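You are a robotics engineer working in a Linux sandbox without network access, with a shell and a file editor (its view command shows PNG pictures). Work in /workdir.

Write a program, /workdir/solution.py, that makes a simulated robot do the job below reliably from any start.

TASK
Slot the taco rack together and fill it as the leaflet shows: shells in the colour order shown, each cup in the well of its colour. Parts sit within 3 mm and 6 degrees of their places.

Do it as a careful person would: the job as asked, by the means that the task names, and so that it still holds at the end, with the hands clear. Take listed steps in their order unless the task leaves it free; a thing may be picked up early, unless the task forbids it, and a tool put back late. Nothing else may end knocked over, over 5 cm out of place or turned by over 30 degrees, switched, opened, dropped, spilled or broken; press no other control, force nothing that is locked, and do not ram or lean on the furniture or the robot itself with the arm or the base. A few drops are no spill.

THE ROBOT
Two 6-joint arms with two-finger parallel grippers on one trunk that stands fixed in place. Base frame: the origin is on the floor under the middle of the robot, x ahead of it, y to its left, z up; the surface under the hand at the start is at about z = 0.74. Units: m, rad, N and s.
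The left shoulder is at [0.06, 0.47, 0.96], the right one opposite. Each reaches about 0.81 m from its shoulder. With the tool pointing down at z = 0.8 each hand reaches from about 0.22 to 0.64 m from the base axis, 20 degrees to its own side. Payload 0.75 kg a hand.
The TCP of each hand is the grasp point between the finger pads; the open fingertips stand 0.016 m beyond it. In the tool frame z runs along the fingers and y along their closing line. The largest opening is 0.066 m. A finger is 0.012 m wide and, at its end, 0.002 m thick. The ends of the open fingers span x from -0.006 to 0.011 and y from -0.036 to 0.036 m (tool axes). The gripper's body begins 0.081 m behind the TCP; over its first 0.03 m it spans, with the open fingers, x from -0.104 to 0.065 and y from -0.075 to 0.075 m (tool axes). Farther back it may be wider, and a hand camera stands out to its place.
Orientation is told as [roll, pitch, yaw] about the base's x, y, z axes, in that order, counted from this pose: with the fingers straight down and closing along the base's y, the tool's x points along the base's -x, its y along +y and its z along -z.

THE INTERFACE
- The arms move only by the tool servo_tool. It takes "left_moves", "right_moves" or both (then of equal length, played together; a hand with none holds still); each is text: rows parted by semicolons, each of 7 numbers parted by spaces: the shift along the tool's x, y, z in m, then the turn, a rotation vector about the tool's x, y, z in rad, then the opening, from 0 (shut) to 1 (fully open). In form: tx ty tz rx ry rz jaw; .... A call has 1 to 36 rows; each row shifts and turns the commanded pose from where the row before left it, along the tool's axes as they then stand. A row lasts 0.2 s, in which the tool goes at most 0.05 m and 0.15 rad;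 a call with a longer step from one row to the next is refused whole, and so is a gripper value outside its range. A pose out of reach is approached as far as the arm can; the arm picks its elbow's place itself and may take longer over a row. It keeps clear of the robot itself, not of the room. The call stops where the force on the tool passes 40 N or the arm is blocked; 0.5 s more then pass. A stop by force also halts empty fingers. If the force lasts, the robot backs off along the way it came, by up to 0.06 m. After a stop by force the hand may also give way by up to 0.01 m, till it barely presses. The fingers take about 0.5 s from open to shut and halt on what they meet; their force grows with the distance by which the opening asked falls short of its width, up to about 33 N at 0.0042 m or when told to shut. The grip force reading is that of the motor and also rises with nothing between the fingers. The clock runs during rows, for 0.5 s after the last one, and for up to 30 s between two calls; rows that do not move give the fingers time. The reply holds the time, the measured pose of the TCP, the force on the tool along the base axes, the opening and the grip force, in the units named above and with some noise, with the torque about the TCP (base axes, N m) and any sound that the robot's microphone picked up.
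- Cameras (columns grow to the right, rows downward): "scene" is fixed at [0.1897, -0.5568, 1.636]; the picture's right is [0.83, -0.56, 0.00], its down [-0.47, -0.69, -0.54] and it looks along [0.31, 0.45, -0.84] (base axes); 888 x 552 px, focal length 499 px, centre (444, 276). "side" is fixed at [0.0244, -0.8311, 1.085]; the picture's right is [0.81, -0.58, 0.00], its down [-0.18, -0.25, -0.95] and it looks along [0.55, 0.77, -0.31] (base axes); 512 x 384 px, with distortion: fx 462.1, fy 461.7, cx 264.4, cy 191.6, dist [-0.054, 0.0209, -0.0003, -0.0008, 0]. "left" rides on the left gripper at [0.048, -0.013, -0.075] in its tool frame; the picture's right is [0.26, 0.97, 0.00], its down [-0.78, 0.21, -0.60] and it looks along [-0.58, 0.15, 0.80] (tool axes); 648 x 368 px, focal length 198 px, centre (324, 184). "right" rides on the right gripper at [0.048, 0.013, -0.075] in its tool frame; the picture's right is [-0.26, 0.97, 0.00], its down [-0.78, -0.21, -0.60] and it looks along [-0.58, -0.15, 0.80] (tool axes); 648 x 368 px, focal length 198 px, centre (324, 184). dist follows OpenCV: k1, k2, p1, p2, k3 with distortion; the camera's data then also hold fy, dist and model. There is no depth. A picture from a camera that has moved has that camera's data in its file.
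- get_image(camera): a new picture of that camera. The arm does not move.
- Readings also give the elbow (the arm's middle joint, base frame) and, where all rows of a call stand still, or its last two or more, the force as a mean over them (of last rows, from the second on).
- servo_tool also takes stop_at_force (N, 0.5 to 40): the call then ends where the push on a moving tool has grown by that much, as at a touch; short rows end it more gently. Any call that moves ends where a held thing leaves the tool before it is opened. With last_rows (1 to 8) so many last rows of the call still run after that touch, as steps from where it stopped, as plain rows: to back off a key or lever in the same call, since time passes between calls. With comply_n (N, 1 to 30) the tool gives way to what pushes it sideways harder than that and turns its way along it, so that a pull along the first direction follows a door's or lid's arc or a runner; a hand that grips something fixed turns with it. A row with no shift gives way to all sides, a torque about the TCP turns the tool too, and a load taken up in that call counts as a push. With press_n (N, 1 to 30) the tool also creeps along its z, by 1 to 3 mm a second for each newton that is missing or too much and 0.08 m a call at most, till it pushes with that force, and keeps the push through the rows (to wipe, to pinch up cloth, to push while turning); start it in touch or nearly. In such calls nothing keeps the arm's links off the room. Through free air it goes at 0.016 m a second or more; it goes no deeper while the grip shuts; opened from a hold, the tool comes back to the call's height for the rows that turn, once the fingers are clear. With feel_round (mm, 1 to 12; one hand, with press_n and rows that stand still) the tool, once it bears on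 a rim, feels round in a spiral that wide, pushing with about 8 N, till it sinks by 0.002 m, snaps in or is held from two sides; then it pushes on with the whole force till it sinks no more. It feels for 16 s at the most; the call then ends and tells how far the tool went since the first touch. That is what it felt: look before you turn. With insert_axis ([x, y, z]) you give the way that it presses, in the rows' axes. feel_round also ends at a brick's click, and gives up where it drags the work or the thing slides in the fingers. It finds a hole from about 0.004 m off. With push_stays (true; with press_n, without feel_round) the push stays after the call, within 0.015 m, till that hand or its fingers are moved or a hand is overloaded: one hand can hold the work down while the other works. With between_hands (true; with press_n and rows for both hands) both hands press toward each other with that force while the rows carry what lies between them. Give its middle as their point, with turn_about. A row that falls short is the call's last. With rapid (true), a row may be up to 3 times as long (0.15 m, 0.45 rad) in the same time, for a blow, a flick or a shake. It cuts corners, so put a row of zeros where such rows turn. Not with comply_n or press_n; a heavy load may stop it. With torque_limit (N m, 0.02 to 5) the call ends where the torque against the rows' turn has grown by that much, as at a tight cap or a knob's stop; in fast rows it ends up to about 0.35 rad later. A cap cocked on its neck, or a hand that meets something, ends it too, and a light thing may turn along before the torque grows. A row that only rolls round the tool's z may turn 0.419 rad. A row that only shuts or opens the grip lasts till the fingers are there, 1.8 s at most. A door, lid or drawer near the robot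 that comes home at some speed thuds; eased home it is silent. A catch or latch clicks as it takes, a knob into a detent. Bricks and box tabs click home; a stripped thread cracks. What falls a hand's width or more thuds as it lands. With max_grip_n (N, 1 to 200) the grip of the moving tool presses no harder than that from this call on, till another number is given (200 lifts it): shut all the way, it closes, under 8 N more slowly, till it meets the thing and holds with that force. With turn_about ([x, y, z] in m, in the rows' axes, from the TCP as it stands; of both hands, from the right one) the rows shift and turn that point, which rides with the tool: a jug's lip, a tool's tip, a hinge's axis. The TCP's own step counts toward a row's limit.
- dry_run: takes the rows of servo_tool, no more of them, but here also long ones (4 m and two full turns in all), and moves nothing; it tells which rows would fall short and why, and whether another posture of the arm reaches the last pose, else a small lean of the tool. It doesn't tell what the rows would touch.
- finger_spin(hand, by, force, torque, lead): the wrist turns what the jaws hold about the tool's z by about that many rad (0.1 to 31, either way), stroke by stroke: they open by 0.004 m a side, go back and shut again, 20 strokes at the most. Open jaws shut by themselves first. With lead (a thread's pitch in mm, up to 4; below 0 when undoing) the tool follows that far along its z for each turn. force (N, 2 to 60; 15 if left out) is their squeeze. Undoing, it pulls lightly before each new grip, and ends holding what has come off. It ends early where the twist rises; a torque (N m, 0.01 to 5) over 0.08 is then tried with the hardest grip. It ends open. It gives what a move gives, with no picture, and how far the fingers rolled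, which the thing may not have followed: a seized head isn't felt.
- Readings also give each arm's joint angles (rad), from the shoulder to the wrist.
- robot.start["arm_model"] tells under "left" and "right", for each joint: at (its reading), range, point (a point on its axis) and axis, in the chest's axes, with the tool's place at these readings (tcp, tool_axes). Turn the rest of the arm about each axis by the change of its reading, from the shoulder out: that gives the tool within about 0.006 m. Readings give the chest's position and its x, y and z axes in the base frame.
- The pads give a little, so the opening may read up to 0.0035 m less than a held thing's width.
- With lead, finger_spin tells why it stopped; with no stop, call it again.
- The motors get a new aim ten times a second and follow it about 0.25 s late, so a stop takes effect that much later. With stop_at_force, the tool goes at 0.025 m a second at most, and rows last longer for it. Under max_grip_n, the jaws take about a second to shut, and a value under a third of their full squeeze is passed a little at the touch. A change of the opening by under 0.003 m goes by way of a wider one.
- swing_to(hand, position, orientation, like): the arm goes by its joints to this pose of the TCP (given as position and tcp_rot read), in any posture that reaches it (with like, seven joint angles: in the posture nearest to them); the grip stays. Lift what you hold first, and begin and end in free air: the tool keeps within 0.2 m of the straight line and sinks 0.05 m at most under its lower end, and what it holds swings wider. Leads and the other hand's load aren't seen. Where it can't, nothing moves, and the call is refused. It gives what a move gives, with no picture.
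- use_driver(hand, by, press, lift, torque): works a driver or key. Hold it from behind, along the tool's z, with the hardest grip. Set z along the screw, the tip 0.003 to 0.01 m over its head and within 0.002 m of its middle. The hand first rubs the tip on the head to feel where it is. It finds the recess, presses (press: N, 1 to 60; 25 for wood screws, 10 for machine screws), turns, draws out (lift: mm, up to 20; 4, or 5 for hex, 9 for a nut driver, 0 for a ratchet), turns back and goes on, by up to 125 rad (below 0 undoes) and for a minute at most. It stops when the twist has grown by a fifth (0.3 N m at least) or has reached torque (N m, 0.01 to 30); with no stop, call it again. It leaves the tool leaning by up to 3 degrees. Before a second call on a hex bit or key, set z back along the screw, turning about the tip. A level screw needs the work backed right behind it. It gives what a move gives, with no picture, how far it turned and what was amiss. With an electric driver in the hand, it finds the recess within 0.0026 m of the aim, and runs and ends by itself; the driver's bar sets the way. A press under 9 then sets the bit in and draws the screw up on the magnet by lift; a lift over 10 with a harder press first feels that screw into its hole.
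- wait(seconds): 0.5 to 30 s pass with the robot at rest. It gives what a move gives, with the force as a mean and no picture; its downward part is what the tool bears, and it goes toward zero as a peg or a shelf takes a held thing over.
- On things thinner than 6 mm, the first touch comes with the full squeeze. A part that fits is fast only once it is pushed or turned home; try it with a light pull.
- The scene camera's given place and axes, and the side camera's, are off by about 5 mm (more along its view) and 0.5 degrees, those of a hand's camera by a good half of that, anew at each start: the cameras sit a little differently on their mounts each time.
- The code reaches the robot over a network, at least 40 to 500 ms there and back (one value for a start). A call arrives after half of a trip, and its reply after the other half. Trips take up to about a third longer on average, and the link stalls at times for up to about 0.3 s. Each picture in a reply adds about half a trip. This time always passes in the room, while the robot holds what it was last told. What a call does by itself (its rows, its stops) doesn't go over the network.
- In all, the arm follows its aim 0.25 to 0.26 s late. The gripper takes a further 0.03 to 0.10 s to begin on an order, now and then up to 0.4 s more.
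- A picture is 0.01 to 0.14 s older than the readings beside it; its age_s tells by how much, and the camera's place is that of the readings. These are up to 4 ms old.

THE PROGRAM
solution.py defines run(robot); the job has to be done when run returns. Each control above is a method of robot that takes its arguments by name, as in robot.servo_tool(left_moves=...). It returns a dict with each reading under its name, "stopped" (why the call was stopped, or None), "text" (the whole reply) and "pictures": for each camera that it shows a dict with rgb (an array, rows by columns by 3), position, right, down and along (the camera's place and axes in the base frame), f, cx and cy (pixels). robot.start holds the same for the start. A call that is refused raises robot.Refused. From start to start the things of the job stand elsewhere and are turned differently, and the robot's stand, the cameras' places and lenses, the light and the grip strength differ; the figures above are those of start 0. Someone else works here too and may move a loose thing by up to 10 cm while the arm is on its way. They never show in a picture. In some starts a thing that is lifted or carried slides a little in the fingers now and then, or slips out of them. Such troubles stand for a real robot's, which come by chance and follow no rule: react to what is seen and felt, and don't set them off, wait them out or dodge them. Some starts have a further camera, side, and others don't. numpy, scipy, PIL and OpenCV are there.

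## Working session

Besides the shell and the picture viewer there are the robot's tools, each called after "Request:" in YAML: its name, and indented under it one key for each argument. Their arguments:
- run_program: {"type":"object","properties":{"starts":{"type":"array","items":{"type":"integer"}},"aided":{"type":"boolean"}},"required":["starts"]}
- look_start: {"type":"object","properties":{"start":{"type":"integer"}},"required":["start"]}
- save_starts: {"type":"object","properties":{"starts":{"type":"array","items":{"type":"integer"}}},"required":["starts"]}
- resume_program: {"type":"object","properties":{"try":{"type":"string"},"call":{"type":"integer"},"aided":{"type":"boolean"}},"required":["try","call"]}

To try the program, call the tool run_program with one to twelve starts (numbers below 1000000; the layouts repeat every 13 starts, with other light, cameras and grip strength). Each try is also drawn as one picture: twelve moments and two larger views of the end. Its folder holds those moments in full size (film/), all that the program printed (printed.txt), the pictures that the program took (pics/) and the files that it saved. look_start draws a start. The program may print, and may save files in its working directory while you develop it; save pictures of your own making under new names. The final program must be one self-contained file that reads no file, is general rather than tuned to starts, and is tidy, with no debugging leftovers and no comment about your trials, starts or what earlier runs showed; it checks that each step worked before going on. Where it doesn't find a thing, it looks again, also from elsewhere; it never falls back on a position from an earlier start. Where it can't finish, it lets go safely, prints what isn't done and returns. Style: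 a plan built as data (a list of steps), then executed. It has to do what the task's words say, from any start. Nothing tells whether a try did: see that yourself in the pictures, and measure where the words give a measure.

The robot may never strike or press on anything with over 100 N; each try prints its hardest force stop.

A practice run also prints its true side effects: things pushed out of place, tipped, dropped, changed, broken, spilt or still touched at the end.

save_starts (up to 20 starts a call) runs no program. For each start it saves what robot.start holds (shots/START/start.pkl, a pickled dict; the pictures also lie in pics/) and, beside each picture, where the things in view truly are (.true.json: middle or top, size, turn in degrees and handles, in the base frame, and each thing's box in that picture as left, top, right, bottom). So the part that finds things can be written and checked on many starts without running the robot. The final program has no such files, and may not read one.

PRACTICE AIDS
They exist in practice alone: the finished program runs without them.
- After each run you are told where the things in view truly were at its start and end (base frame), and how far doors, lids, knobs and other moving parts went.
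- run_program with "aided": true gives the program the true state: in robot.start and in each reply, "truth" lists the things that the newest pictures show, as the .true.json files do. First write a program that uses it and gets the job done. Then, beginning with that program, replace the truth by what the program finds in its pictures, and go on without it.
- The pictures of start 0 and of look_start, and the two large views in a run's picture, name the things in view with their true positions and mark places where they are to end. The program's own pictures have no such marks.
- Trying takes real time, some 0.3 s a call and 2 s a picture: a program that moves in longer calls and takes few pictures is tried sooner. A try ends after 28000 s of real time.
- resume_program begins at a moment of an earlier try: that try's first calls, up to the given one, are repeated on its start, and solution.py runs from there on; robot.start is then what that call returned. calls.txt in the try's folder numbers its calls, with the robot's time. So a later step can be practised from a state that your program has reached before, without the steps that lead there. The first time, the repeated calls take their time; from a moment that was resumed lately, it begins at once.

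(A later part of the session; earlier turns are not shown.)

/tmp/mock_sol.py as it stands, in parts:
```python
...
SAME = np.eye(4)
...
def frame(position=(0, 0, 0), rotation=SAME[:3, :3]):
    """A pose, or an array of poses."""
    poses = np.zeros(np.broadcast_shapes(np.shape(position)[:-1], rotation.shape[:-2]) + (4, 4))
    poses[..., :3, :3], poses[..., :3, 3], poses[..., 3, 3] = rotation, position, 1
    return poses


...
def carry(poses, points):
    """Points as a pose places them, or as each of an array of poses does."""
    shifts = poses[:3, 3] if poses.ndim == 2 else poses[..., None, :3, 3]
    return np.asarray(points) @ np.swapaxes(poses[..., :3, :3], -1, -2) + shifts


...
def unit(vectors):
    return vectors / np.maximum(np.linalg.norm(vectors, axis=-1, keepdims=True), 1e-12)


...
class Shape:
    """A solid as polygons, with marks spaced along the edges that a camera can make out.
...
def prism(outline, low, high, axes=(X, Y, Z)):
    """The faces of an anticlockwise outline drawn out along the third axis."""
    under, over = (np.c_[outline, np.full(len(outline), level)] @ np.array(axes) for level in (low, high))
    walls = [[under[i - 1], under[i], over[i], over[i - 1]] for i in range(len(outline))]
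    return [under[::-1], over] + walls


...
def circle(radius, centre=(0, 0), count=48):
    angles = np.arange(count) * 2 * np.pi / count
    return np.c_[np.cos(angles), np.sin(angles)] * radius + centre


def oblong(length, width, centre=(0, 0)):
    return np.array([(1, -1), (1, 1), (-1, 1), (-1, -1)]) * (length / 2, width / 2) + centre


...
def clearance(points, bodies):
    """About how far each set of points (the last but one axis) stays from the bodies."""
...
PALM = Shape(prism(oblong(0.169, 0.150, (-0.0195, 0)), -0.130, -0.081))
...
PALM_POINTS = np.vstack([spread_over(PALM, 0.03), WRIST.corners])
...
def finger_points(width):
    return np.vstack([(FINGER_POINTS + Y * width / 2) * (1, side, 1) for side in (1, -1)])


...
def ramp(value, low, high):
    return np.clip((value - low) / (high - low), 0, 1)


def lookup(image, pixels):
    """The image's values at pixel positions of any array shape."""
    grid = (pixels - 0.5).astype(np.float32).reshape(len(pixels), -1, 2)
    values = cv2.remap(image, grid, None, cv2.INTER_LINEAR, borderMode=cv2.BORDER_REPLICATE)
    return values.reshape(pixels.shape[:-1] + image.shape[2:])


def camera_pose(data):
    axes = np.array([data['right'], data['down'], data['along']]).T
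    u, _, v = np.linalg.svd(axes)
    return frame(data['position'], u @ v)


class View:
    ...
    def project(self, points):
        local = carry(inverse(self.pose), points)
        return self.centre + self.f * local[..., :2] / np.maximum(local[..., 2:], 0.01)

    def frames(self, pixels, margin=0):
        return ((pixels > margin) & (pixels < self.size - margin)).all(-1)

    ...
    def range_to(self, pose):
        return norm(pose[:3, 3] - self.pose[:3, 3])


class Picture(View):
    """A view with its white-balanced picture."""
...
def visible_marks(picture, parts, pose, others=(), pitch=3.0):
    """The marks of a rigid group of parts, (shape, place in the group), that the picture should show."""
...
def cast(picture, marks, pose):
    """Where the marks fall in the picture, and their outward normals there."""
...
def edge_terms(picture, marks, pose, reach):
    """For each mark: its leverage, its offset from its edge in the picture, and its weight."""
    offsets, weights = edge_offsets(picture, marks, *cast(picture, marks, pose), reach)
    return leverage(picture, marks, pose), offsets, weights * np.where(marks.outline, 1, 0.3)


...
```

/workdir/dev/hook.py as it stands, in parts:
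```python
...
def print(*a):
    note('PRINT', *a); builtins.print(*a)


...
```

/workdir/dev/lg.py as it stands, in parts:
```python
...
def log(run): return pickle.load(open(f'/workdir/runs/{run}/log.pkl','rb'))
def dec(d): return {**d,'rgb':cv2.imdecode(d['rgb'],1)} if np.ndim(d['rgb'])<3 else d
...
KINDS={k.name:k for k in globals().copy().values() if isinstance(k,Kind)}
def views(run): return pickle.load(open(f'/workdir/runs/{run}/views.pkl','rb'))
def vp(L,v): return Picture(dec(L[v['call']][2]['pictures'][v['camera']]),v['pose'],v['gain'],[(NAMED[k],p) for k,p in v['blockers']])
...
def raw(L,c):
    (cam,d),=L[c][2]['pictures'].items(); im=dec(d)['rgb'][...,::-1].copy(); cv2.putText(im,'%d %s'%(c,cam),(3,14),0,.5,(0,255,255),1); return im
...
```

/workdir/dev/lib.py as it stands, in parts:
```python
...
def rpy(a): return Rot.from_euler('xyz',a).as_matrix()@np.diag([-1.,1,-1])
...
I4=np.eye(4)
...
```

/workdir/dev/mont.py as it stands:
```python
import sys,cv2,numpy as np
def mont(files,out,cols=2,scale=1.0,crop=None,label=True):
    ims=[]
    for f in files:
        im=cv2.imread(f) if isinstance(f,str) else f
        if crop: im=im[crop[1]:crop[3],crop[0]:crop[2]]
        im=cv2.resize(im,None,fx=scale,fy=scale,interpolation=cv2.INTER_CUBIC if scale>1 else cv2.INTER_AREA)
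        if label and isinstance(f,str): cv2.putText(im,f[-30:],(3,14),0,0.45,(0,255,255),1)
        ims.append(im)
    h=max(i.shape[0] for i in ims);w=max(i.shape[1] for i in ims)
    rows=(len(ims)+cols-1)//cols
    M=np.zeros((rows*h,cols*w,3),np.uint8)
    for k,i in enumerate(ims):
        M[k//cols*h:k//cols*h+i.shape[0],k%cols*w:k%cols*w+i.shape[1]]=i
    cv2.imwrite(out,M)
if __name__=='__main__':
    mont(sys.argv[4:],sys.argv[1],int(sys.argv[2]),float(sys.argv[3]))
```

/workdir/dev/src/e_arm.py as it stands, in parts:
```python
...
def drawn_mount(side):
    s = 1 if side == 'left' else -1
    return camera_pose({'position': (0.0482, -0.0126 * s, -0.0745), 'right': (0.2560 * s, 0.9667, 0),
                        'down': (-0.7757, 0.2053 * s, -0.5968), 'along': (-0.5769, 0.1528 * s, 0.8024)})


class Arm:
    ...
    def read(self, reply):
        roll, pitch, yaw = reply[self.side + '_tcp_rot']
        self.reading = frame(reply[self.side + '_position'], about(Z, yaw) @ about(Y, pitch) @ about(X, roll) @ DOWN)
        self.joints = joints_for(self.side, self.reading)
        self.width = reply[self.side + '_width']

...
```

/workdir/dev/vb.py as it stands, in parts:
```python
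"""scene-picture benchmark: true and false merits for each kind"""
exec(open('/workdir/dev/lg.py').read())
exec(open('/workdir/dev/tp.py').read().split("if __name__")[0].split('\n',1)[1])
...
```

```bash
cd /workdir/dev; cat lib.py | head -40; cat > eb.py <<'E'
exec(open('/workdir/dev/lg.py').read())
np.set_printoptions(linewidth=200,suppress=True,precision=2)
for run in sys.argv[1:]:
    L=log(run); V=[v for v in views(run) if v['tag']=='measure']
    rows=[]
    for v in V:
        p=vp(L,v); B=[(KINDS[n].shape,q) for n,q in v['things']]
        sh,pose=B[v['thing']]; others=[b for i,b in enumerate(B) if i!=v['thing']]
        if p.range_to(pose)<0.17: continue
        m=visible_marks(p,[(sh,I4)],pose,others)
        if len(m.point)<25: continue
        px,nr=cast(p,m,pose); sl,off,w=edge_terms(p,m,pose,2.5); w=w*m.outline
        at=px+nr*off[:,None]
        a=lookup(p.rgb,at-2*nr).mean(1); b=lookup(p.rgb,at+2*nr).mean(1)
        c=(a-b)/(a+b)
        res=[]
        for col in (np.ones(len(c)),c):
            S=np.c_[sl*np.array([2e-3]*3+[.03]*3),col]; x=np.zeros(7)
            for _ in range(6):
                t=w/(1+((off-S@x)/.7)**2)**2
                x=np.linalg.solve((S.T*t)@S+np.eye(7)*np.array([1]*6+[.3]),S.T@(t*off))
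            res+=[x[6],t.sum()/w.sum()]
        rows.append((v['call'],v['camera'][0],v['things'][v['thing']][0],p.range_to(pose),np.median(c),np.median(b),*res))
    print(run)
    for r in rows[::max(1,len(rows)//14)]: print('  %d %s %s r%.2f c%.2f bg%.2f | ones %.2f %.2f | contrast %.2f %.2f'%r)
E
export OMP_NUM_THREADS=1 OPENBLAS_NUM_THREADS=1; python eb.py 024_start1 024_start7 024_start9
```

```text
import glob,pickle,sys,time,json
sys.path.insert(0,'/workdir/dev')
for _f in sorted(glob.glob('/workdir/dev/src/*.py')): exec(compile(open(_f).read(),_f,'exec'))
from mont import mont
np.set_printoptions(linewidth=220,suppress=True,precision=2)
from scipy.spatial.transform import Rotation as Rot
def rpy(a): return Rot.from_euler('xyz',a).as_matrix()@np.diag([-1.,1,-1])
def overlay(pic,groups,k=2,crop=None,others=()):
    im=(np.clip(pic.rgb[...,::-1],0,1)**0.8*255).astype(np.uint8)
    im=cv2.resize(im,None,fx=k,fy=k,interpolation=cv2.INTER_CUBIC)
    for parts,pose,col in groups:
        m=visible_marks(pic,parts,pose,others)
        if len(m.point)==0: continue
        px,n=cast(pic,m,pose)
        for p,o in zip(px,m.outline): cv2.circle(im,(int((p[0]*k-.5)*16),int((p[1]*k-.5)*16)),12 if o else 8,col if o else (255,255,0),-1,cv2.LINE_AA,4)
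    if crop is not None: im=im[int(crop[1]*k):int(crop[3]*k),int(crop[0]*k):int(crop[2]*k)]
    return im
def mount_of(start,h):
    m=start['arm_model'][h]; u,_,v=np.linalg.svd(np.array(m['tool_axes']).T)
    return inverse(frame(start[h+'_position'],u@v))@camera_pose(start['pictures'][h])
def fingers(tool,w): return [(FINGERS[s],tool@frame((0,s*w/2,0))) for s in(1,-1)]
def tpose(t):
    n=t['name']; y=t['yaw']*DEG+(np.pi/2 if n in('cross foot','taco shell','slotted holder') else 0)
    return flat(t['centre'][0],t['centre'][1],t['foot_top_z'][0],y)
I4=np.eye(4)
def vpic(v): return Picture(v['data'],v['cam'],v['gain'],pair(FINGERS,v['width'],v['tool']))
from scipy.spatial import cKDTree
def shapefit(make,x0,views,psig,iters=(4,3,2,2,1.5,1.5),sig=2.0):
    """views: list of [pic,prior,slack,others,pose]"""
    x=np.array(x0,float); n=len(x)
    for reach in iters:
        sh=make(x); pert=[make(x+0.1*e) for e in np.eye(n)]; H=np.eye(n)/sig**2; g=(np.array(x0)-x)/sig**2; sup=[]
        for v in views:
            pic,prior,sl,others,pose=v
            f=refine(pic,[(sh,I4)],prior,sl,pose,others,(reach,reach)); v[4]=pose=f.pose; sup.append(f.support)
            m=visible_marks(pic,[(sh,I4)],pose,others,1.5)
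            if len(m.point)<8: continue
            A,o,w=edge_terms(pic,m,pose,reach); w=w/(1+(o/max(.6,reach/2.5))**2)**2
            J=[]
            for p in pert:
024_start1
  111 r cross foot r0.36 c-0.49 bg0.84 | ones -0.73 0.71 | contrast 1.39 0.68
  119 r cross foot r0.38 c-0.59 bg0.90 | ones -0.57 0.85 | contrast 0.95 0.86
  126 r cross foot r0.36 c-0.52 bg0.83 | ones -0.72 0.72 | contrast 1.47 0.69
  132 r cross foot r0.37 c-0.53 bg0.84 | ones -0.77 0.72 | contrast 1.41 0.70
  138 r cross foot r0.37 c-0.55 bg0.82 | ones -0.69 0.72 | contrast 1.17 0.71
  144 r cross foot r0.36 c-0.53 bg0.90 | ones -0.76 0.73 | contrast 1.39 0.71
  151 r cross foot r0.38 c-0.59 bg0.92 | ones -0.62 0.79 | contrast 1.01 0.81
  162 r cross foot r0.29 c-0.46 bg0.39 | ones -0.84 0.81 | contrast 1.21 0.69
  168 r cross foot r0.30 c-0.55 bg0.60 | ones -0.82 0.75 | contrast 1.12 0.65
  192 r cross foot r0.24 c-0.35 bg0.54 | ones -0.80 0.70 | contrast 1.73 0.69
  200 r cross foot r0.25 c-0.37 bg0.34 | ones -1.12 0.79 | contrast 1.75 0.72
  210 r cross foot r0.25 c-0.55 bg0.72 | ones -1.01 0.78 | contrast 1.57 0.77
  235 r cross foot r0.24 c-0.44 bg0.57 | ones -1.03 0.82 | contrast 1.77 0.75
  244 r cross foot r0.24 c-0.40 bg0.55 | ones -0.98 0.78 | contrast 1.93 0.72
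  254 r cross foot r0.25 c-0.53 bg0.63 | ones -1.03 0.77 | contrast 1.73 0.79
  276 r cross foot r0.24 c-0.38 bg0.42 | ones -0.90 0.80 | contrast 1.34 0.69
  284 r cross foot r0.24 c-0.41 bg0.56 | ones -0.98 0.79 | contrast 1.92 0.74
  294 r cross foot r0.25 c-0.52 bg0.71 | ones -1.04 0.79 | contrast 1.64 0.79
024_start7
  73 r cross foot r0.29 c0.06 bg0.34 | ones -0.68 0.76 | contrast -0.14 0.59
  80 r cross foot r0.30 c0.11 bg0.28 | ones -0.35 0.70 | contrast -0.19 0.61
  88 l cross foot r0.17 c0.18 bg0.36 | ones 0.46 0.75 | contrast 0.90 0.74
  109 r cross foot r0.25 c-0.20 bg0.34 | ones -0.53 0.71 | contrast 1.01 0.70
  119 r cross foot r0.25 c-0.21 bg0.42 | ones -0.68 0.67 | contrast 0.73 0.60
  141 r cross foot r0.21 c-0.15 bg0.33 | ones -0.55 0.71 | contrast 0.78 0.66
  149 r cross foot r0.21 c-0.14 bg0.36 | ones -0.35 0.60 | contrast 0.00 0.59
  159 r cross foot r0.21 c-0.17 bg0.46 | ones -0.60 0.67 | contrast 1.11 0.64
  177 r notched rail r0.25 c-0.28 bg0.50 | ones -0.48 0.77 | contrast 1.62 0.81
  183 r notched rail r0.26 c-0.31 bg0.46 | ones -0.42 0.74 | contrast 1.25 0.76
  189 r notched rail r0.26 c-0.12 bg0.36 | ones -0.41 0.76 | contrast 1.24 0.70
  211 r notched rail r0.23 c-0.50 bg0.88 | ones -0.49 0.77 | contrast 1.11 0.78
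  218 r notched rail r0.25 c-0.49 bg0.82 | ones -0.57 0.68 | contrast 0.92 0.63
  224 r notched rail r0.27 c-0.44 bg0.58 | ones -0.34 0.73 | contrast 0.34 0.67
  232 l notched rail r0.17 c0.23 bg0.24 | ones -0.18 0.53 | contrast 0.26 0.52
024_start9
  114 r cross foot r0.23 c-0.42 bg0.64 | ones -0.46 0.71 | contrast 1.27 0.73
  162 r cross foot r0.21 c-0.35 bg0.43 | ones -0.85 0.58 | contrast 0.82 0.57
  200 r cross foot r0.21 c-0.37 bg0.44 | ones -1.22 0.65 | contrast 1.53 0.54
  251 r notched rail r0.30 c-0.06 bg0.46 | ones -0.56 0.67 | contrast 2.22 0.73
  311 r yellow shell r0.35 c-0.39 bg0.79 | ones -0.40 0.58 | contrast 0.57 0.55
  345 r yellow shell r0.35 c-0.40 bg0.89 | ones -0.22 0.49 | contrast 0.30 0.49
  383 r yellow shell r0.36 c-0.44 bg0.84 | ones -0.48 0.67 | contrast 0.90 0.64
  418 r yellow shell r0.36 c-0.42 bg0.85 | ones -0.63 0.55 | contrast -0.06 0.52
  457 r yellow shell r0.36 c-0.13 bg0.42 | ones -0.74 0.73 | contrast 0.38 0.49
  490 r yellow shell r0.37 c-0.31 bg0.40 | ones -0.58 0.66 | contrast 0.17 0.57
  522 r yellow shell r0.36 c-0.42 bg0.75 | ones -0.85 0.70 | contrast 0.99 0.50
  558 r yellow shell r0.36 c-0.15 bg0.38 | ones -0.85 0.68 | contrast 0.32 0.45
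  592 r yellow shell r0.38 c-0.32 bg0.39 | ones -0.66 0.63 | contrast 0.22 0.54
  628 r yellow shell r0.38 c-0.30 bg0.38 | ones -0.65 0.64 | contrast 0.59 0.56
  665 r yellow shell r0.36 c-0.36 bg0.63 | ones -0.74 0.68 | contrast 0.65 0.50
```

```bash
cd /workdir/dev; cat > eb2.py <<'E'
exec(open('/workdir/dev/lg.py').read())
np.set_printoptions(linewidth=200,suppress=True,precision=2)
def mk(mode):
  def eo(picture, marks, pixels, normals, reach):
    offsets = np.arange(-reach - 3, reach + 3.1, 0.5)
    line = pixels[:, None] + normals[:, None] * offsets[:, None]
    across = normals[:, None, ::-1] * [1, -1]
    colour = sum(lookup(picture.rgb, line + across * k) for k in (-1, 0, 1)) / 3
    slope = colour[:, 2:] - colour[:, :-2]
    ref=colour[:,1:-1]
    if mode=='wide':
        pad=np.pad(colour,((0,0),(3,3),(0,0)),'edge'); ref=(pad[:,:-8]+pad[:,8:])/2
    if mode=='mean': ref=colour.mean(1,keepdims=True)
    shading = (slope * unit(ref + 0.01)).sum(2)
    strength = np.sqrt(np.maximum(6 * (slope ** 2).sum(2) - 5.8 * shading ** 2, 0))
    if mode=='plain': strength=np.sqrt((slope**2).sum(2))
    strength /= colour.mean((1, 2))[:, None] + 0.1
    favour = np.ones_like(strength)
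    for name in set(marks.tone[marks.outline]):
        chosen = marks.outline & (marks.tone == name)
        tone = lookup(picture.tone(name), line[chosen])
        drop = np.pad(tone[:, :-6] - tone[:, 6:], ((0, 0), (2, 2)), 'edge')
        favour[chosen] = (0.3 + ramp(drop, -0.1, 0.6)) * ((shading[chosen] > 0) if name == 'dark' else drop > -0.2)
    peaks = (strength[:, 1:-1] >= strength[:, :-2]) & (strength[:, 1:-1] > strength[:, 2:])
    score = (np.sqrt(strength) * favour)[:, 1:-1] * peaks * np.exp(-0.5 * (offsets[2:-2] / reach) ** 2)*(abs(offsets[2:-2])<=reach+1)
    rows, best = np.arange(len(pixels)), score.argmax(1) + 1
    before, peak, after = (strength[rows, best + k] for k in (-1, 0, 1))
    shift = np.clip(0.25 * (before - after) / np.minimum(before - 2 * peak + after, -1e-6), -0.3, 0.3)
    o=offsets[best + 1] + shift
    if mode=='proj':
        n=slope.shape[1]; idx=np.clip(best[:,None]+np.arange(-3,4),0,n-1)
        s=slope[rows[:,None],idx]; d=unit(s.sum(1)); pr=np.maximum((s*d[:,None]).sum(2),0)
        pr=np.maximum(pr-0.5*pr.max(1,keepdims=True),0)
        o=(offsets[idx+1]*pr).sum(1)/(pr.sum(1)+1e-9)
    return o, ramp(peak, 0.015, 0.08) * np.minimum(favour[rows, best], 1) * peaks[rows, best - 1]
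  return eo
modes=['local','wide','mean','plain','proj']
for run in sys.argv[1:]:
    L=log(run); V=[v for v in views(run) if v['tag']=='measure']
    rows={}
    for v in V:
        p=vp(L,v); B=[(KINDS[n].shape,q) for n,q in v['things']]
        if p.range_to(B[v['thing']][1])<0.17: continue
        for k in (v['thing'],0):
            sh,pose=B[k]; others=[b for i,b in enumerate(B) if i!=k]
            m=visible_marks(p,[(sh,I4)],pose,others)
            if len(m.point)<25: continue
            res=[]
            for mode in modes:
                edge_offsets=mk(mode)
                sl,off,w=edge_terms(p,m,pose,2.5); w=w*m.outline
                S=np.c_[sl*np.array([2e-3]*3+[.03]*3),np.ones(len(w))]; x=np.zeros(7)
                for _ in range(6):
                    t=w/(1+((off-S@x)/.7)**2)**2
                    x=np.linalg.solve((S.T*t)@S+np.eye(7)*np.array([1]*6+[.3]),S.T@(t*off))
                res+=[x[6],t.sum()/w.sum()]
            rows.setdefault(v['things'][k][0],[]).append(res)
    print(run,modes)
    for k,r in rows.items(): print('  %-14s'%k,len(r),np.mean(r,0),'sd',np.std(r,0)[::2])
E
export OMP_NUM_THREADS=1 OPENBLAS_NUM_THREADS=1; python eb2.py 024_start1 024_start7 024_start9
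```

```text
024_start1 ['local', 'wide', 'mean', 'plain', 'proj']
  cross foot     35 [-0.81  0.75 -0.55  0.76 -0.56  0.75 -0.55  0.75 -0.56  0.76] sd [0.25 0.2  0.22 0.19 0.19]
  board          35 [-0.25  0.81 -0.16  0.84 -0.17  0.83 -0.17  0.83 -0.17  0.85] sd [0.11 0.09 0.1  0.08 0.08]
024_start7 ['local', 'wide', 'mean', 'plain', 'proj']
  cross foot     15 [-0.49  0.72 -0.38  0.73 -0.39  0.74 -0.33  0.72 -0.31  0.71] sd [0.28 0.25 0.25 0.21 0.13]
  board          29 [-0.07  0.8  -0.01  0.81 -0.01  0.81 -0.02  0.8  -0.02  0.8 ] sd [0.1  0.1  0.1  0.1  0.08]
  notched rail   14 [-0.44  0.74 -0.38  0.77 -0.36  0.77 -0.31  0.75 -0.39  0.75] sd [0.1  0.06 0.08 0.1  0.09]
024_start9 ['local', 'wide', 'mean', 'plain', 'proj']
  cross foot     28 [-0.87  0.66 -0.75  0.68 -0.73  0.67 -0.74  0.67 -0.79  0.68] sd [0.32 0.31 0.29 0.32 0.31]
  board          150 [-0.21  0.78 -0.13  0.79 -0.12  0.79 -0.12  0.79 -0.08  0.79] sd [0.28 0.29 0.3  0.3  0.33]
  notched rail   12 [-0.33  0.68 -0.32  0.74 -0.31  0.76 -0.25  0.73 -0.26  0.72] sd [0.2  0.14 0.12 0.14 0.13]
  yellow shell   110 [-0.58  0.64 -0.45  0.66 -0.43  0.66 -0.45  0.66 -0.43  0.63] sd [0.19 0.2  0.21 0.2  0.21]
```

```bash
cd /workdir/runs; awk '/STEP set in a yellow/{f=1} f' 024_start9/notes.txt | grep -v "cand\|settle" | cut -c1-200 | head -36; echo ......; awk '/STEP set in a yellow/{f=1} f' 024_start7/notes.txt | cut -c1-200 | head -36
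```

```text
[299 587s] STEP set in a yellow shell in bay 1
[299 587s] pick yellow shell left cost 0.00 grip 0 [23.9  5.4]
[301 592s]   fit l yellow shell merit 0.73 sup 0.74 84 [-1.5  0.1 -0.1][-0.   0.   1.4] T[ 2  0 -1] y1 t0
[303 594s]   fit l yellow shell merit 0.66 sup 0.62 86 [-0.1 -0.6 -0.5][-0.  -0.   0.1] T[ 2  0 -1] y2 t0
[306 600s]   shut 32.00 [ 0.6  0.3 -1.9][ 0.2  0.1 -0.1]
[308 602s]   meas yellow shell 1 sup 0.80 d [ 3.4  0.2 -1.6][-0.9 -2.1 -1. ]  T[ 1  1 -9] y-0 t1 B T[-4  1  0] y1 t0
[308 602s] SET_IN
[310 610s] watch True range 0.35 [ 10.6 -33.1   6.5]
[312 610s]   meas yellow shell 2 sup 0.70 d [-2.4  0.3  5.1][ 0.6  0.8 -0.3] seat [-2.2  1.4 58.9][ 1.2 -1.5  0.5] T[-1  1 -1] y0 t1 B T[-2  1  0] y1 t0
[315 614s]   meas yellow shell 2 sup 0.73 d [0.7 1.  1.3][ 1.1 -2.5 -0. ] seat [ 0.6  0.2 39.3][ 1.6 -3.9  0.7] T[-1  2  1] y0 t1 B T[-3  1  1] y1 t0
[315 614s] lower
[318 618s]   meas yellow shell 2 sup 0.72 d [-1.3  0.4 -1.1][ 0.8  2.  -0.5] seat [-0.8 -1.1  8.2][ 0.9 -1.8  0.2] T[-2  1 -1] y-0 t1 B T[-3  1  0] y1 t0
[321 621s]   meas yellow shell 2 sup 0.79 d [0.4 0.5 2.7][ 1.1 -0.9 -0.5] seat [-0.2 -0.8 -1. ][ 1.2 -2.7  0.2] T[-2  2 -1] y-0 t0 B T[-3  1  0] y1 t0
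[324 626s]   meas yellow shell 2 sup 0.72 d [0.7 1.5 2.4][ 1.4  0.1 -0.3] seat [-0.  -0.9 -0.9][ 1.3 -2.6  0.4] T[-1  2 -1] y0 t0 B T[-3  1  0] y1 t0
[324 626s] lowered False
[327 630s]   meas yellow shell 2 sup 0.85 d [ 0.2  1.3 -3. ][1.3 3.1 0.5] seat [ 1.5 -0.  38.6][1.3 0.6 1. ] T[0 3 1] y1 t0 B T[-3  0  0] y1 t0
[331 635s]   meas yellow shell 2 sup 0.86 d [0.8 1.8 0.6][ 1.7 -0.7  0.8] seat [ 0.1  0.9 38.7][ 2.  -0.5  0.2] T[1 3 2] y1 t0 B T[-3  1  0] y1 t0
[331 635s] lower
[334 639s]   meas yellow shell 2 sup 0.83 d [-0.8  1.4 -1.3][1.5 0.1 0.4] seat [-0.6  1.1  7.9][ 1.9 -0.3 -0.6] T[1 2 0] y1 t0 B T[-3  1  0] y1 t0
[337 642s]   meas yellow shell 2 sup 0.67 d [ 0.1 -0.2  4. ][-0.1 -2.3  0.5] seat [-1.1  0.2 -0.8][ 0.5 -2.3 -0.3] T[-1  2 -1] y2 t0 B T[-3  1  0] y1 t0
[337 642s] lowered True
[340 645s]   meas yellow shell 2 sup 0.70 d [-0.5  1.7 -3.7][ 1.9 -0.6  0.2] seat [ 0.3  0.8 39.6][ 2.2 -3.2 -0.2] T[ 0  3 -1] y1 t0 B T[-3  0 -1] y1 t0
[346 654s]   meas yellow shell 2 sup 0.74 d [-1.2  0.4 -1.6][ 0.7 -1.8 -0.7] seat [-1.1 -1.1 35.5][ 1.  -4.9 -1. ] T[-3  1 -1] y-0 t1 B T[-3  1  0] y1 t0
[352 664s]   meas yellow shell 2 sup 0.66 d [ 0.1  0.5 -0.1][ 0.8 -1.8 -0.7] seat [ 0.5 -0.  38.3][ 0.8 -6.9 -0.3] T[-4  1 -1] y-0 t0 B T[-3  1  0] y1 t0
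[352 664s] lower
[355 668s]   meas yellow shell 2 sup 0.77 d [-0.4  0.3 -0.5][ 0.7  3.8 -0.5] seat [0.  1.5 8. ][ 0.8 -2.9  0. ] T[-2  2 -2] y-0 t0 B T[-3  1  0] y1 t0
[358 671s]   meas yellow shell 2 sup 0.73 d [0.1 0.1 3.2][ 0.7  0.2 -0.4] seat [-0.1  1.4 -0.9][ 0.9 -2.7  0. ] T[-2  1 -1] y-0 t0 B T[-3  1  0] y1 t0
[361 676s]   meas yellow shell 2 sup 0.79 d [-0.7  0.2  1.7][ 0.6 -0.6  0.2] seat [-0.3  1.5 -1.8][ 0.7 -3.4  0.2] T[-3  3 -2] y1 t0 B T[-3  1  0] y1 t0
[361 676s] lowered False
[364 679s]   meas yellow shell 2 sup 0.76 d [ 0.8  0.3 -4.3][ 0.6 -3.5 -0.7] seat [ 1.   1.9 37.3][ 0.7 -6.8 -0.6] T[-3  2 -1] y0 t0 B T[-3  0  0] y1 t0
[367 682s]   meas yellow shell 2 sup 0.69 d [-0.1  0.1  0.1][ 0.4 -0.6 -0.7] seat [-0.3  0.2 37.3][ 0.4 -7.5 -0.2] T[-4  2 -1] y-0 t0 B T[-3  1  0] y1 t0
[367 682s] lower
[370 686s]   meas yellow shell 2 sup 0.66 d [-0.1  0.3 -0.3][ 0.7  2.5 -0.5] seat [-0.3  0.8  7.8][ 0.7 -4.9  0.1] T[-3  1 -2] y-0 t0 B T[-3  0  0] y1 t0
[373 689s]   meas yellow shell 2 sup 0.82 d [0.  0.7 2.9][ 1.4  1.9 -0.4] seat [-1.1  1.9 -1.3][ 1.5 -2.9  0.3] T[-2  2 -2] y0 t0 B T[-3  1  0] y1 t0
[376 694s]   meas yellow shell 2 sup 0.73 d [1.5 1.4 4.2][ 1.  -0.2 -0.2] seat [-0.9 -0.2 -1. ][ 1.  -2.9  0.2] T[-2  2 -2] y-0 t0 B T[-3  1  0] y1 t0
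[376 694s] lowered False
......
[232 520s] STEP set in a yellow shell in bay 1
[232 520s] pick yellow shell right cost 0.02 grip 0 [ 49.9 -28.1]
[234 528s]   fit r yellow shell merit 0.74 sup 0.78 90 [ 1.3 -0.4 -0.2][ 0.  -0.   0.7] T[-2 -1 -1] y1 t0
[236 530s]   fit r yellow shell merit 0.84 sup 0.95 138 [ 0.   0.1 -0.8][0.  0.  0.1] T[-2  0 -1] y1 t0
[238 535s]   settle r 2 [ 0.1 -0.2 -0.2][-0.  -0.   0.1] bias [0.5 1.2 1.1][-0.1 -0.2  0. ]
[240 539s]   shut 32.10 [-0.3  1.  -0.4][-0. -0.  0.]
[242 542s]   meas yellow shell 1 sup 0.93 d [1.8 1.3 2.3][ 1.3 -0.5  0.2]  T[-2  2 -1] y1 t1 B T[-3  1 -1] y1 t0
[242 542s] SET_IN
[245 560s] watch True range 0.25 [-4.  21.8 12.2]
[246 560s]   anchor failed left
[246 560s]   fit l board merit 0.36 sup 0.50 154 [-0.2 -0.9 -0.3][-0.  0.  0.] T[-3  0  0] y1 t0
[246 560s]   cand board 
[246 560s] PRINT set in a yellow shell in bay 1: the board is not where it was
[248 563s]   meas yellow shell 1 sup 0.70 d [-2.5  0.8  1.9][ 1.3 -1.5 -0.3] seat [-2.5 -2.5 79.5][ 1.  -1.7 -0.3] T[-1  3  0] y0 t1 B T[-3  1 -1] y1 t0
[248 563s] RECOVERED
[251 576s]   cand board 0.72 [39 -1] T[-5  0  0] y1 t0
[251 576s] SET_IN
[253 601s] watch True range 0.25 [-4.1 21.8 12.1]
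[254 601s]   anchor failed left
[254 601s]   fit l board merit 0.34 sup 0.47 145 [ 2.4 -0.4 -0.4][0.  0.1 0.1] T[-3  0  0] y1 t0
[254 601s]   cand board 
[254 601s] PRINT set in a yellow shell in bay 1: the board is not where it was
[256 604s]   meas yellow shell 1 sup 0.67 d [-0.4  1.9  0.4][ 2.3  0.  -0.1] seat [-0.7  1.5 75.7][ 2.3 -1.8  0.2] T[-2  4  0] y1 t2 B T[-5  0  0] y1 t0
[256 604s] RECOVERED
[259 616s]   cand board 0.72 [39 -1] T[-5  0  0] y1 t0 | 0.34 [38 -4] T[-10 -33   0] y15 t0
[259 616s] SET_IN
[261 641s] watch True range 0.25 [-4.1 21.8 12.1]
[262 641s]   anchor failed left
[262 641s]   fit l board merit 0.35 sup 0.48 148 [ 1.7 -0.9 -0.3][-0.1  0.  -0.1] T[-3 -1  0] y1 t0
[262 641s]   cand board 
[262 641s] PRINT set in a yellow shell in bay 1: the board is not where it was
[264 644s]   meas yellow shell 1 sup 0.69 d [-0.1  1.3 -0.1][ 1.8 -0.  -0.5] seat [-0.4 -0.7 77.3][ 1.8 -1.7 -0.3] T[-2  4  1] y0 t2 B T[-5  0  0] y1 t0
[264 644s] RECOVERED
[267 656s]   cand board 0.72 [39 -1] T[-5  0  0] y1 t0
[267 656s] SET_IN
[269 684s] watch True range 0.25 [-4.2 21.8 12.1]
```

```bash
cd /workdir/runs; grep -n -B12 -A6 "out of reach" 024_start4/notes.txt | cut -c1-200 | head -40
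```

```text
50-[45 167s]   settle r 3 [-0.2 -1.3 -2. ][-0.2  0.1  0.1] bias [1.  1.5 4.1][ 0.3 -0.2 -0. ]
51-[47 171s]   shut 31.80 [0.1 0.5 0.1][ 0.4 -0.  -0. ]
52-[49 174s]   meas yellow shell 1 sup 0.78 d [ 1.9 -0.6 -4.6][ 1.6 -0.5 -0.7]  T[ 1 -1 -5] y-1 t6 B T[-4 -6  0] y-1 t0
53-[49 174s] put down yellow shell [ 24.  -14.5]
54-[51 180s] let go
55-[55 186s] pick red cup right cost 1.56 grip 4 [ 44.3 -10.6]
56-[57 191s]   fit r red cup merit 0.60 sup 0.54 64 [-4.4  5.  -0.4][-0.1 -0.   0.1] T[0 2 0] y0 t0
57-[59 193s]   fit r red cup merit 0.62 sup 0.60 101 [-0.4  2.3 -0.1][ 0. -0.  0.] T[0 4 0] y0 t0
58-[60 196s]   settle r 1 [-0.6  0.6  0.9][ 0.  -0.3  0. ] bias [1.  1.5 4.1][ 0.3 -0.2 -0. ]
59-[62 200s]   shut 51.80 [-0.1  1.4  0.9][ 0.1 -0.3  0.1]
60-[64 202s]   meas red cup 1 sup 0.75 d [ 0.7 -2.8 -2.1][-0.9 -0.1  0.5]  T[ 6  0 -2] y-0 t1 B T[-4 -6  0] y-1 t0
61-[64 202s] put down red cup [24.  15.5]
62:[66 210s] PRINT bring the board within reach: the right arm stopped: out of reach
63-[68 213s]   meas red cup 1 sup 0.53 d [0.2 0.3 0.1][ 0.3 -0.5  0. ]  T[ 7 -1  0] y-0 t0 B T[-4 -6  0] y-1 t0
64-[68 213s] swing right
65-[69 215s] RECOVERED
66-[69 215s] Traceback (most recent call last):
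67-  File "solution.py", line 2118, in run
68-    real_run(spy)
```

```bash
cd /workdir/dev; cat > t1.py <<'E'
exec(open('/workdir/dev/lg.py').read())
L=log('024_start4')
for c in (65,66):
    n,k,r=L[c]; print(n,{a:len(b.split(';')) for a,b in k.items()}); print(r['text'][:600]); print(r['right_joint angles'])
L=log('024_start7'); V=views('024_start7')
v=[v for v in V if v['call']==248][0]
p=Picture(dec(L[246][2]['pictures']['left']),I4); 
print(L[246][2]['left_position'],L[246][2]['left_tcp_rot'])
mont([raw(L,246),raw(L,248)],'/workdir/dev/v/a.png',2)
E
python t1.py
```

```text
servo_tool {'right_moves': 19}
clock: 208.3
left_position: [0.2091, 0.4255, 0.9965]
left_tcp_rot: [0.017, 0.031, 0.012]
left_force: [-0.6, 0.4, 0.0]
left_ft_torque: [-0.04, 0.01, 0.0]
left_width: 0.0661
left_finger_force: 0.0
left_joint angles: [0.298, -0.651, 0.0, 2.351, -0.007, 1.478, 0.309]
left_elbow: [-0.069, 0.5099, 1.235]
right_position: [0.2331, 0.1578, 0.792]
right_tcp_rot: [-0.038, -0.693, 1.885]
right_force: [-2.4, -5.2, 1.1]
right_ft_torque: [0.07, -0.01, -0.01]
right_width: 0.0518
right_finger_force: 29.7
right_joint angles: [1.185, 0.951, 0.0, 1.103, 0.71, 0.623, -1.176]
right_elbow: [0.1649, -0.2121, 1.0861]

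[1.185, 0.951, 0.0, 1.103, 0.71, 0.623, -1.176]
servo_tool {'right_moves': 8}
clock: 210.0
left_position: [0.2091, 0.4255, 0.9965]
left_tcp_rot: [0.017, 0.031, 0.012]
left_force: [-0.3, -0.1, 0.6]
left_ft_torque: [-0.03, 0.01, 0.03]
left_width: 0.0661
left_finger_force: 0.1
left_joint angles: [0.298, -0.651, 0.0, 2.351, -0.007, 1.478, 0.309]
left_elbow: [-0.069, 0.5099, 1.235]
right_position: [0.2319, 0.1576, 0.7772]
right_tcp_rot: [-0.036, -0.695, 1.889]
right_force: [-1.3, -4.8, 1.8]
right_ft_torque: [-0.04, 0.07, 0.08]
right_width: 0.0518
right_finger_force: 29.9
right_joint angles: [1.185, 0.981, 0.0, 1.101, 0.742, 0.607, -1.216]
right_elbow: [0.1659, -0.208, 1.0771
[1.185, 0.981, 0.0, 1.101, 0.742, 0.607, -1.216]Traceback (most recent call last):
  File "/workdir/dev/t1.py", line 8, in <module>
    print(L[246][2]['left_position'],L[246][2]['left_tcp_rot'])
          ~~~~~~~~~^^^^^^^^^^^^^^^^^
KeyError: 'left_position'
```

```bash
cd /workdir/dev; cat > t1.py <<'E'
exec(open('/workdir/dev/lg.py').read())
L=log('024_start4')
print(L[66][2]['text'][600:])
L=log('024_start7')
mont([raw(L,246),raw(L,248)],'/workdir/dev/v/a.png',2)
E
python t1.py; grep -n "no clear way" -B6 /workdir/runs/024_start7/notes.txt | cut -c1-200
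```

```text
]
right hand out of reach, approached as far as the arm can: row 5 (row 5: the arm would meet the robot's body; short by 0.003 m and 0.0 rad)
right joints allow a turn about the tool's z of: [2.618, -0.175]
chest position: [0.0001, 0.0001, 0.9601]
chest axes: [[1.0, 0.0, 0.0], [0.0, 1.0, 0.0], [0.0, 0.0, 1.0]]
93-[124 326s]   fit l holder merit 0.56 sup 0.62 177 [-0.5  0.2  0.1][-0.  -0.   0.2] T[-6  3  0] y1 t0
94-[124 326s]   meas cross foot 1 sup 0.34 d [0. 0. 0.][0. 0. 0.]  T[-6  3  0] y1 t0 B T[-4  0  0] y1 t0
95-[125 329s]   settle l 1 [-0.4 -0.3  0.1][-0.1 -0.   0.1] bias [ 0.3 -0.8  0.4][-0.3 -0.1  0. ]
96-[127 333s]   shut 3.80 [ 0.1 -0.4  0.4][-0.3 -0.2  0.2]
97-[129 335s]   meas cross foot 1 sup 0.76 d [ 1.3 -0.5  5.3][ 2.3 -5.5 -0.8]  T[-8  2  5] y-0 t1 B T[-4  0  0] y1 t0
98-[129 335s] SET_IN
99:[129 335s] PRINT set in the inner cross foot: the left arm has no clear way
```

View /workdir/dev/v/a.png

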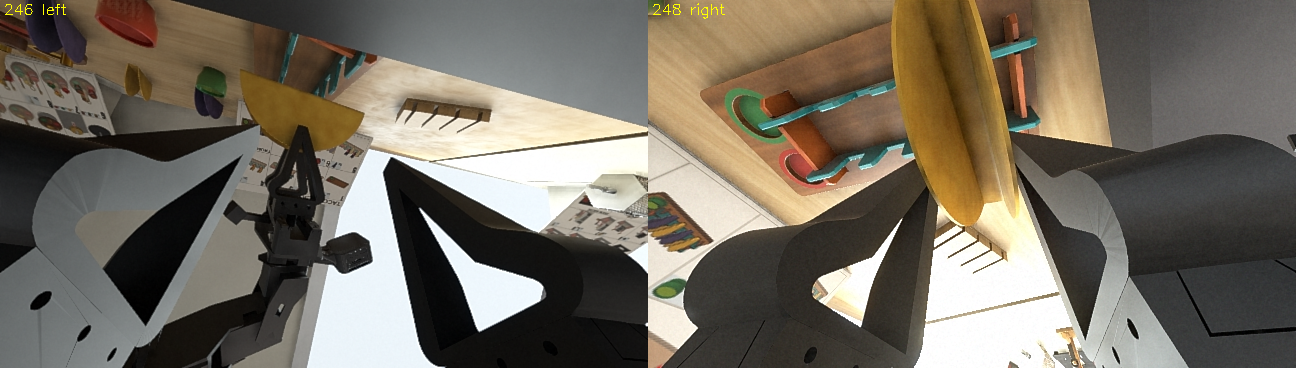

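```bash
cd /workdir/runs; sed -n 99,112p 024_start7/notes.txt | cut -c1-200; grep -n "would meet\|robot's body" -r /workdir/dev/*.md /workdir/dev/*.txt 2>/dev/null | head
```

```text
[129 335s] PRINT set in the inner cross foot: the left arm has no clear way
[131 338s]   meas cross foot 1 sup 0.51 d [ 0.3 -0.2 -0.6][ 1.6  1.7 -0.2]  T[-6  3  5] y0 t0 B T[-4  0  0] y1 t0
[132 341s] RECOVERED
[132 341s] SET_IN
[134 352s] watch True range 0.21 [15.9  9.6  9.7]
[136 352s]   meas cross foot 2 sup 0.47 d [-2.4 -0.5 -4.1][-0.1  3.7 -0.4] seat [-3.9 -3.2 22.2][-5.7  4.2 -0.3] T[-1 -5  1] y0 t7 B T[-5 -1  1] y1 t0
[140 364s]   settle l 4 [-0.6  0.6 -1.1][-0.  -0.   0.2] bias [ 1.6 -1.4  3.2][-0.6 -0.1  0.1]
[142 364s]   meas cross foot 2 sup 0.51 d [ 0.5 -0.5 -0. ][-0.4 -0.2 -0.5] seat [ 0.4 -3.2 12.9][-4.4 -0.1  0.3] T[-1 -5  1] y-0 t4 B T[-4  0  1] y0 t0
[145 373s]   settle l 3 [ 0.3 -0.1 -0.2][-0.  -0.1 -0. ] bias [ 1.3 -1.7  2.9][-0.6 -0.1  0.2]
[147 373s]   meas cross foot 2 sup 0.47 d [-0.2 -0.5 -0.4][ 0.  -0.5 -0.5] seat [-0.7 -1.4 12.4][-3.6 -0.5 -0.2] T[-1 -5  2] y0 t4 B T[-4 -1  2] y1 t0
[147 373s] lower
[150 378s]   meas cross foot 2 sup 0.52 d [-0.4 -0.  -0.7][-0.1  0.8 -0.2] seat [1.6 3.9 6.4][ 0.2 -0.4  0.8] T[-1 -4  0] y0 t0 B T[-4  1  0] y0 t0
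[153 386s]   meas cross foot 2 sup 0.55 d [-0.4 -0.5  0.4][-0.5  0.4 -0.3] seat [-0.   0.6 -0.4][-0.3  0.   0.1] T[-1 -5  0] y1 t0 B T[-5  0  0] y0 t0
[153 386s] lowered True
```

```bash
cd /workdir/dev; cat > t1.py <<'E'
exec(open('/workdir/dev/lg.py').read())
L=log('024_start7')
def wire(p,im,box,col):
    sh,pose=box
    for t in sh.triangles:
        for a,b in zip(t,np.roll(t,-1,0)):
            if np.sum(abs(a-b)>1e-6)>1: continue
            pts=carry(pose,a+(b-a)*np.linspace(0,1,200)[:,None]); ok=(pts-p.pose[:3,3])@p.pose[:3,2]>.02
            for q in p.project(pts[ok]):
                if p.frames(q): cv2.circle(im,tuple(q.astype(int)),1,col,-1)
out=[]
s=L[0][2]
for cam in ('scene','side'):
  if cam in s['pictures']:
    d=s['pictures'][cam]; p=Picture(d,camera_pose(d)); im=(np.clip(p.rgb[...,::-1],0,1)**.6*255).astype(np.uint8).copy()
    wire(p,im,(Shape(prism(oblong(.3,1.2,(.01,0)),.74,.82)),I4),(0,255,0)); out.append(im)
V=views('024_start7')
d=dec(L[246][2]['pictures']['left']); r=L[245][2]
cp=camera_pose(d); print(cp)
p=Picture(d,cp); im=(np.clip(p.rgb[...,::-1],0,1)**.6*255).astype(np.uint8).copy(); wire(p,im,(Shape(prism(oblong(.3,1.2,(.01,0)),.74,.82)),I4),(0,255,0)); out.append(im)
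mont(out,'/workdir/dev/v/a.png',2)
E
python t1.py
```

```text
[[-0.07 -0.03  1.    0.05]
 [ 0.95  0.29  0.08  0.03]
 [-0.29  0.96  0.    0.91]
 [ 0.    0.    0.    1.  ]]
```

View /workdir/dev/v/a.png

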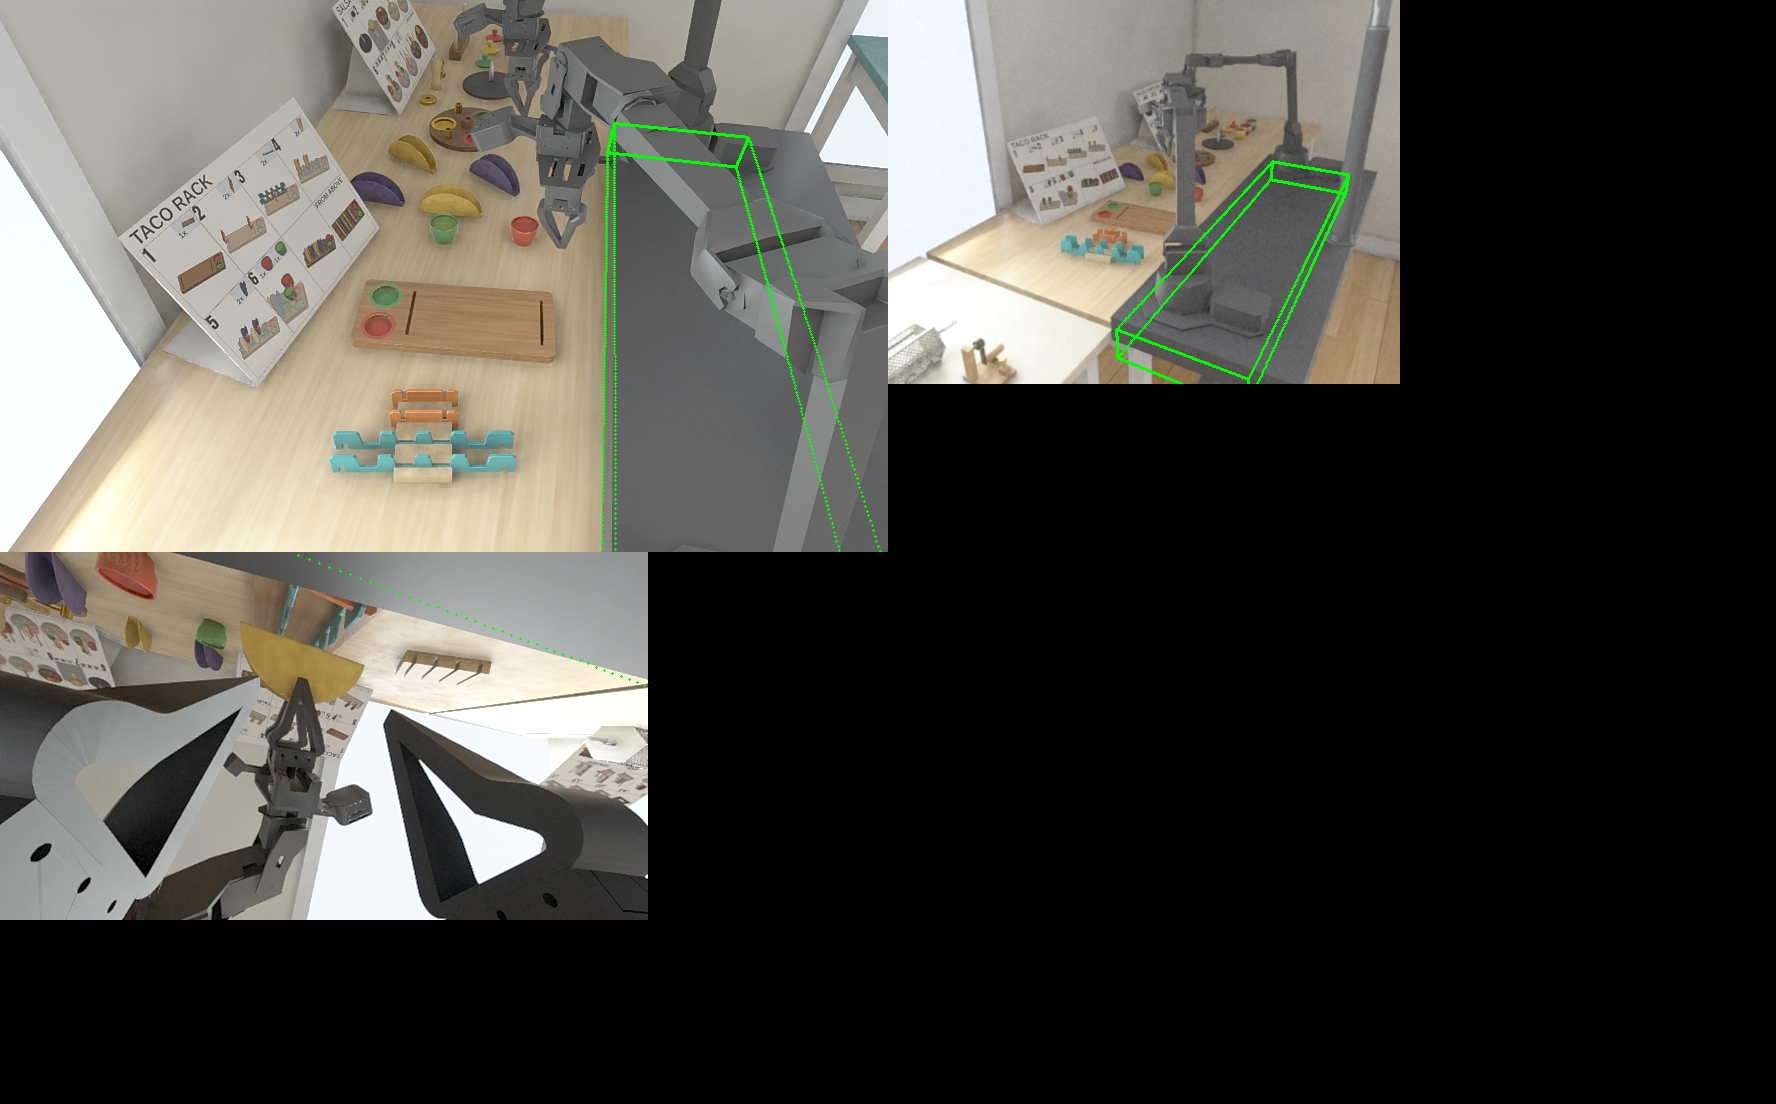

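```bash
cd /workdir/dev; cat > t1.py <<'E'
exec(open('/workdir/dev/lg.py').read())
np.set_printoptions(precision=3)
L=log('024_start7')
d=dec(L[246][2]['pictures']['left']); cp=camera_pose(d)
def ray(d,px): cp=camera_pose(d); return cp[:3,3],cp[:3,:3]@np.r_[(np.array(px)-(d['cx'],d['cy']))/d['f'],1]
for px in ((250,17),(400,63),(600,123)):
    o,r=ray(d,px); print(o+r*(0.16-o[0])/r[0], o+r*(0.165-o[0])/r[0])
print(L[0][2]['pictures']['scene']['position'])
L=log('024_start4'); r=L[66][2]
tool=frame(r['right_position'],rpy(r['right_tcp_rot']))
P=carry(tool,PALM.corners); print(P[np.argsort(P[:,0])][:4]); print((tool@drawn_mount('right'))[:3,3])
slab=[(Shape(prism(oblong(0.6, 3, (0.16 - 0.3, 0)), 0, 0.84)), SAME)]
print('clear',clearance(carry(tool,PALM_POINTS),slab), clearance(carry(tool,finger_points(.052)),slab))
# all poses reached without complaint
best=[]
for run in ['024_start1','024_start4','024_start7','024_start9']:
    for n,k,r in log(run)[1:]:
        if n=='servo_tool':
            s=list(k)[0][:-6]; tool=frame(r[s+'_position'],rpy(r[s+'_tcp_rot']))
            best.append((float(clearance(carry(tool,PALM_POINTS),slab)),float(clearance(carry(tool,finger_points(r[s+'_width'])),slab)),run,'body' in r['text'],r[s+'_position'],r[s+'_tcp_rot']))
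for b in sorted(best)[:8]: print(b)
print(sorted(best,key=lambda b:b[1])[0])
E
python t1.py
```

```text
[ 0.16  -0.032  0.836] [ 0.165 -0.034  0.833]
[0.16  0.055 0.832] [0.165 0.056 0.828]
[0.16  0.188 0.824] [0.165 0.195 0.82 ]
[0.304 0.666 1.512]
[[0.149 0.162 0.904]
 [0.157 0.131 0.942]
 [0.189 0.038 0.796]
 [0.197 0.008 0.833]]
[0.244 0.073 0.803]
clear 0.012434450784445106 0.024789687857682402
(0.006432074482786709, 0.026048372195958513, '024_start1', False, [0.2265, -0.1494, 0.7665], [-0.014, 0.002, 1.26])
(0.006442096429317035, 0.026675629053809408, '024_start1', False, [0.2271, -0.1487, 0.7665], [-0.014, 0.0, 1.264])
(0.00657966177882241, 0.015055497836702153, '024_start1', False, [0.227, -0.1495, 0.7668], [-0.016, 0.002, 1.262])
(0.01034210831152571, 0.01985069440608081, '024_start1', False, [0.233, 0.0427, 0.7859], [-0.023, -0.204, 1.349])
(0.012434450784445106, 0.02488532732230983, '024_start4', True, [0.2319, 0.1576, 0.7772], [-0.036, -0.695, 1.889])
(0.01313284484501176, 0.023768185395590002, '024_start1', False, [0.2339, 0.0447, 0.7887], [-0.021, -0.206, 1.344])
(0.01345441684315929, 0.021182451668613045, '024_start9', False, [0.2345, 0.0447, 0.7854], [0.0, -0.18, 1.283])
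(0.01375961578338325, 0.04554846700372017, '024_start1', False, [0.2672, 0.029, 0.8647], [-0.025, -0.99, 0.38])
(0.00657966177882241, 0.015055497836702153, '024_start1', False, [0.227, -0.1495, 0.7668], [-0.016, 0.002, 1.262])
```

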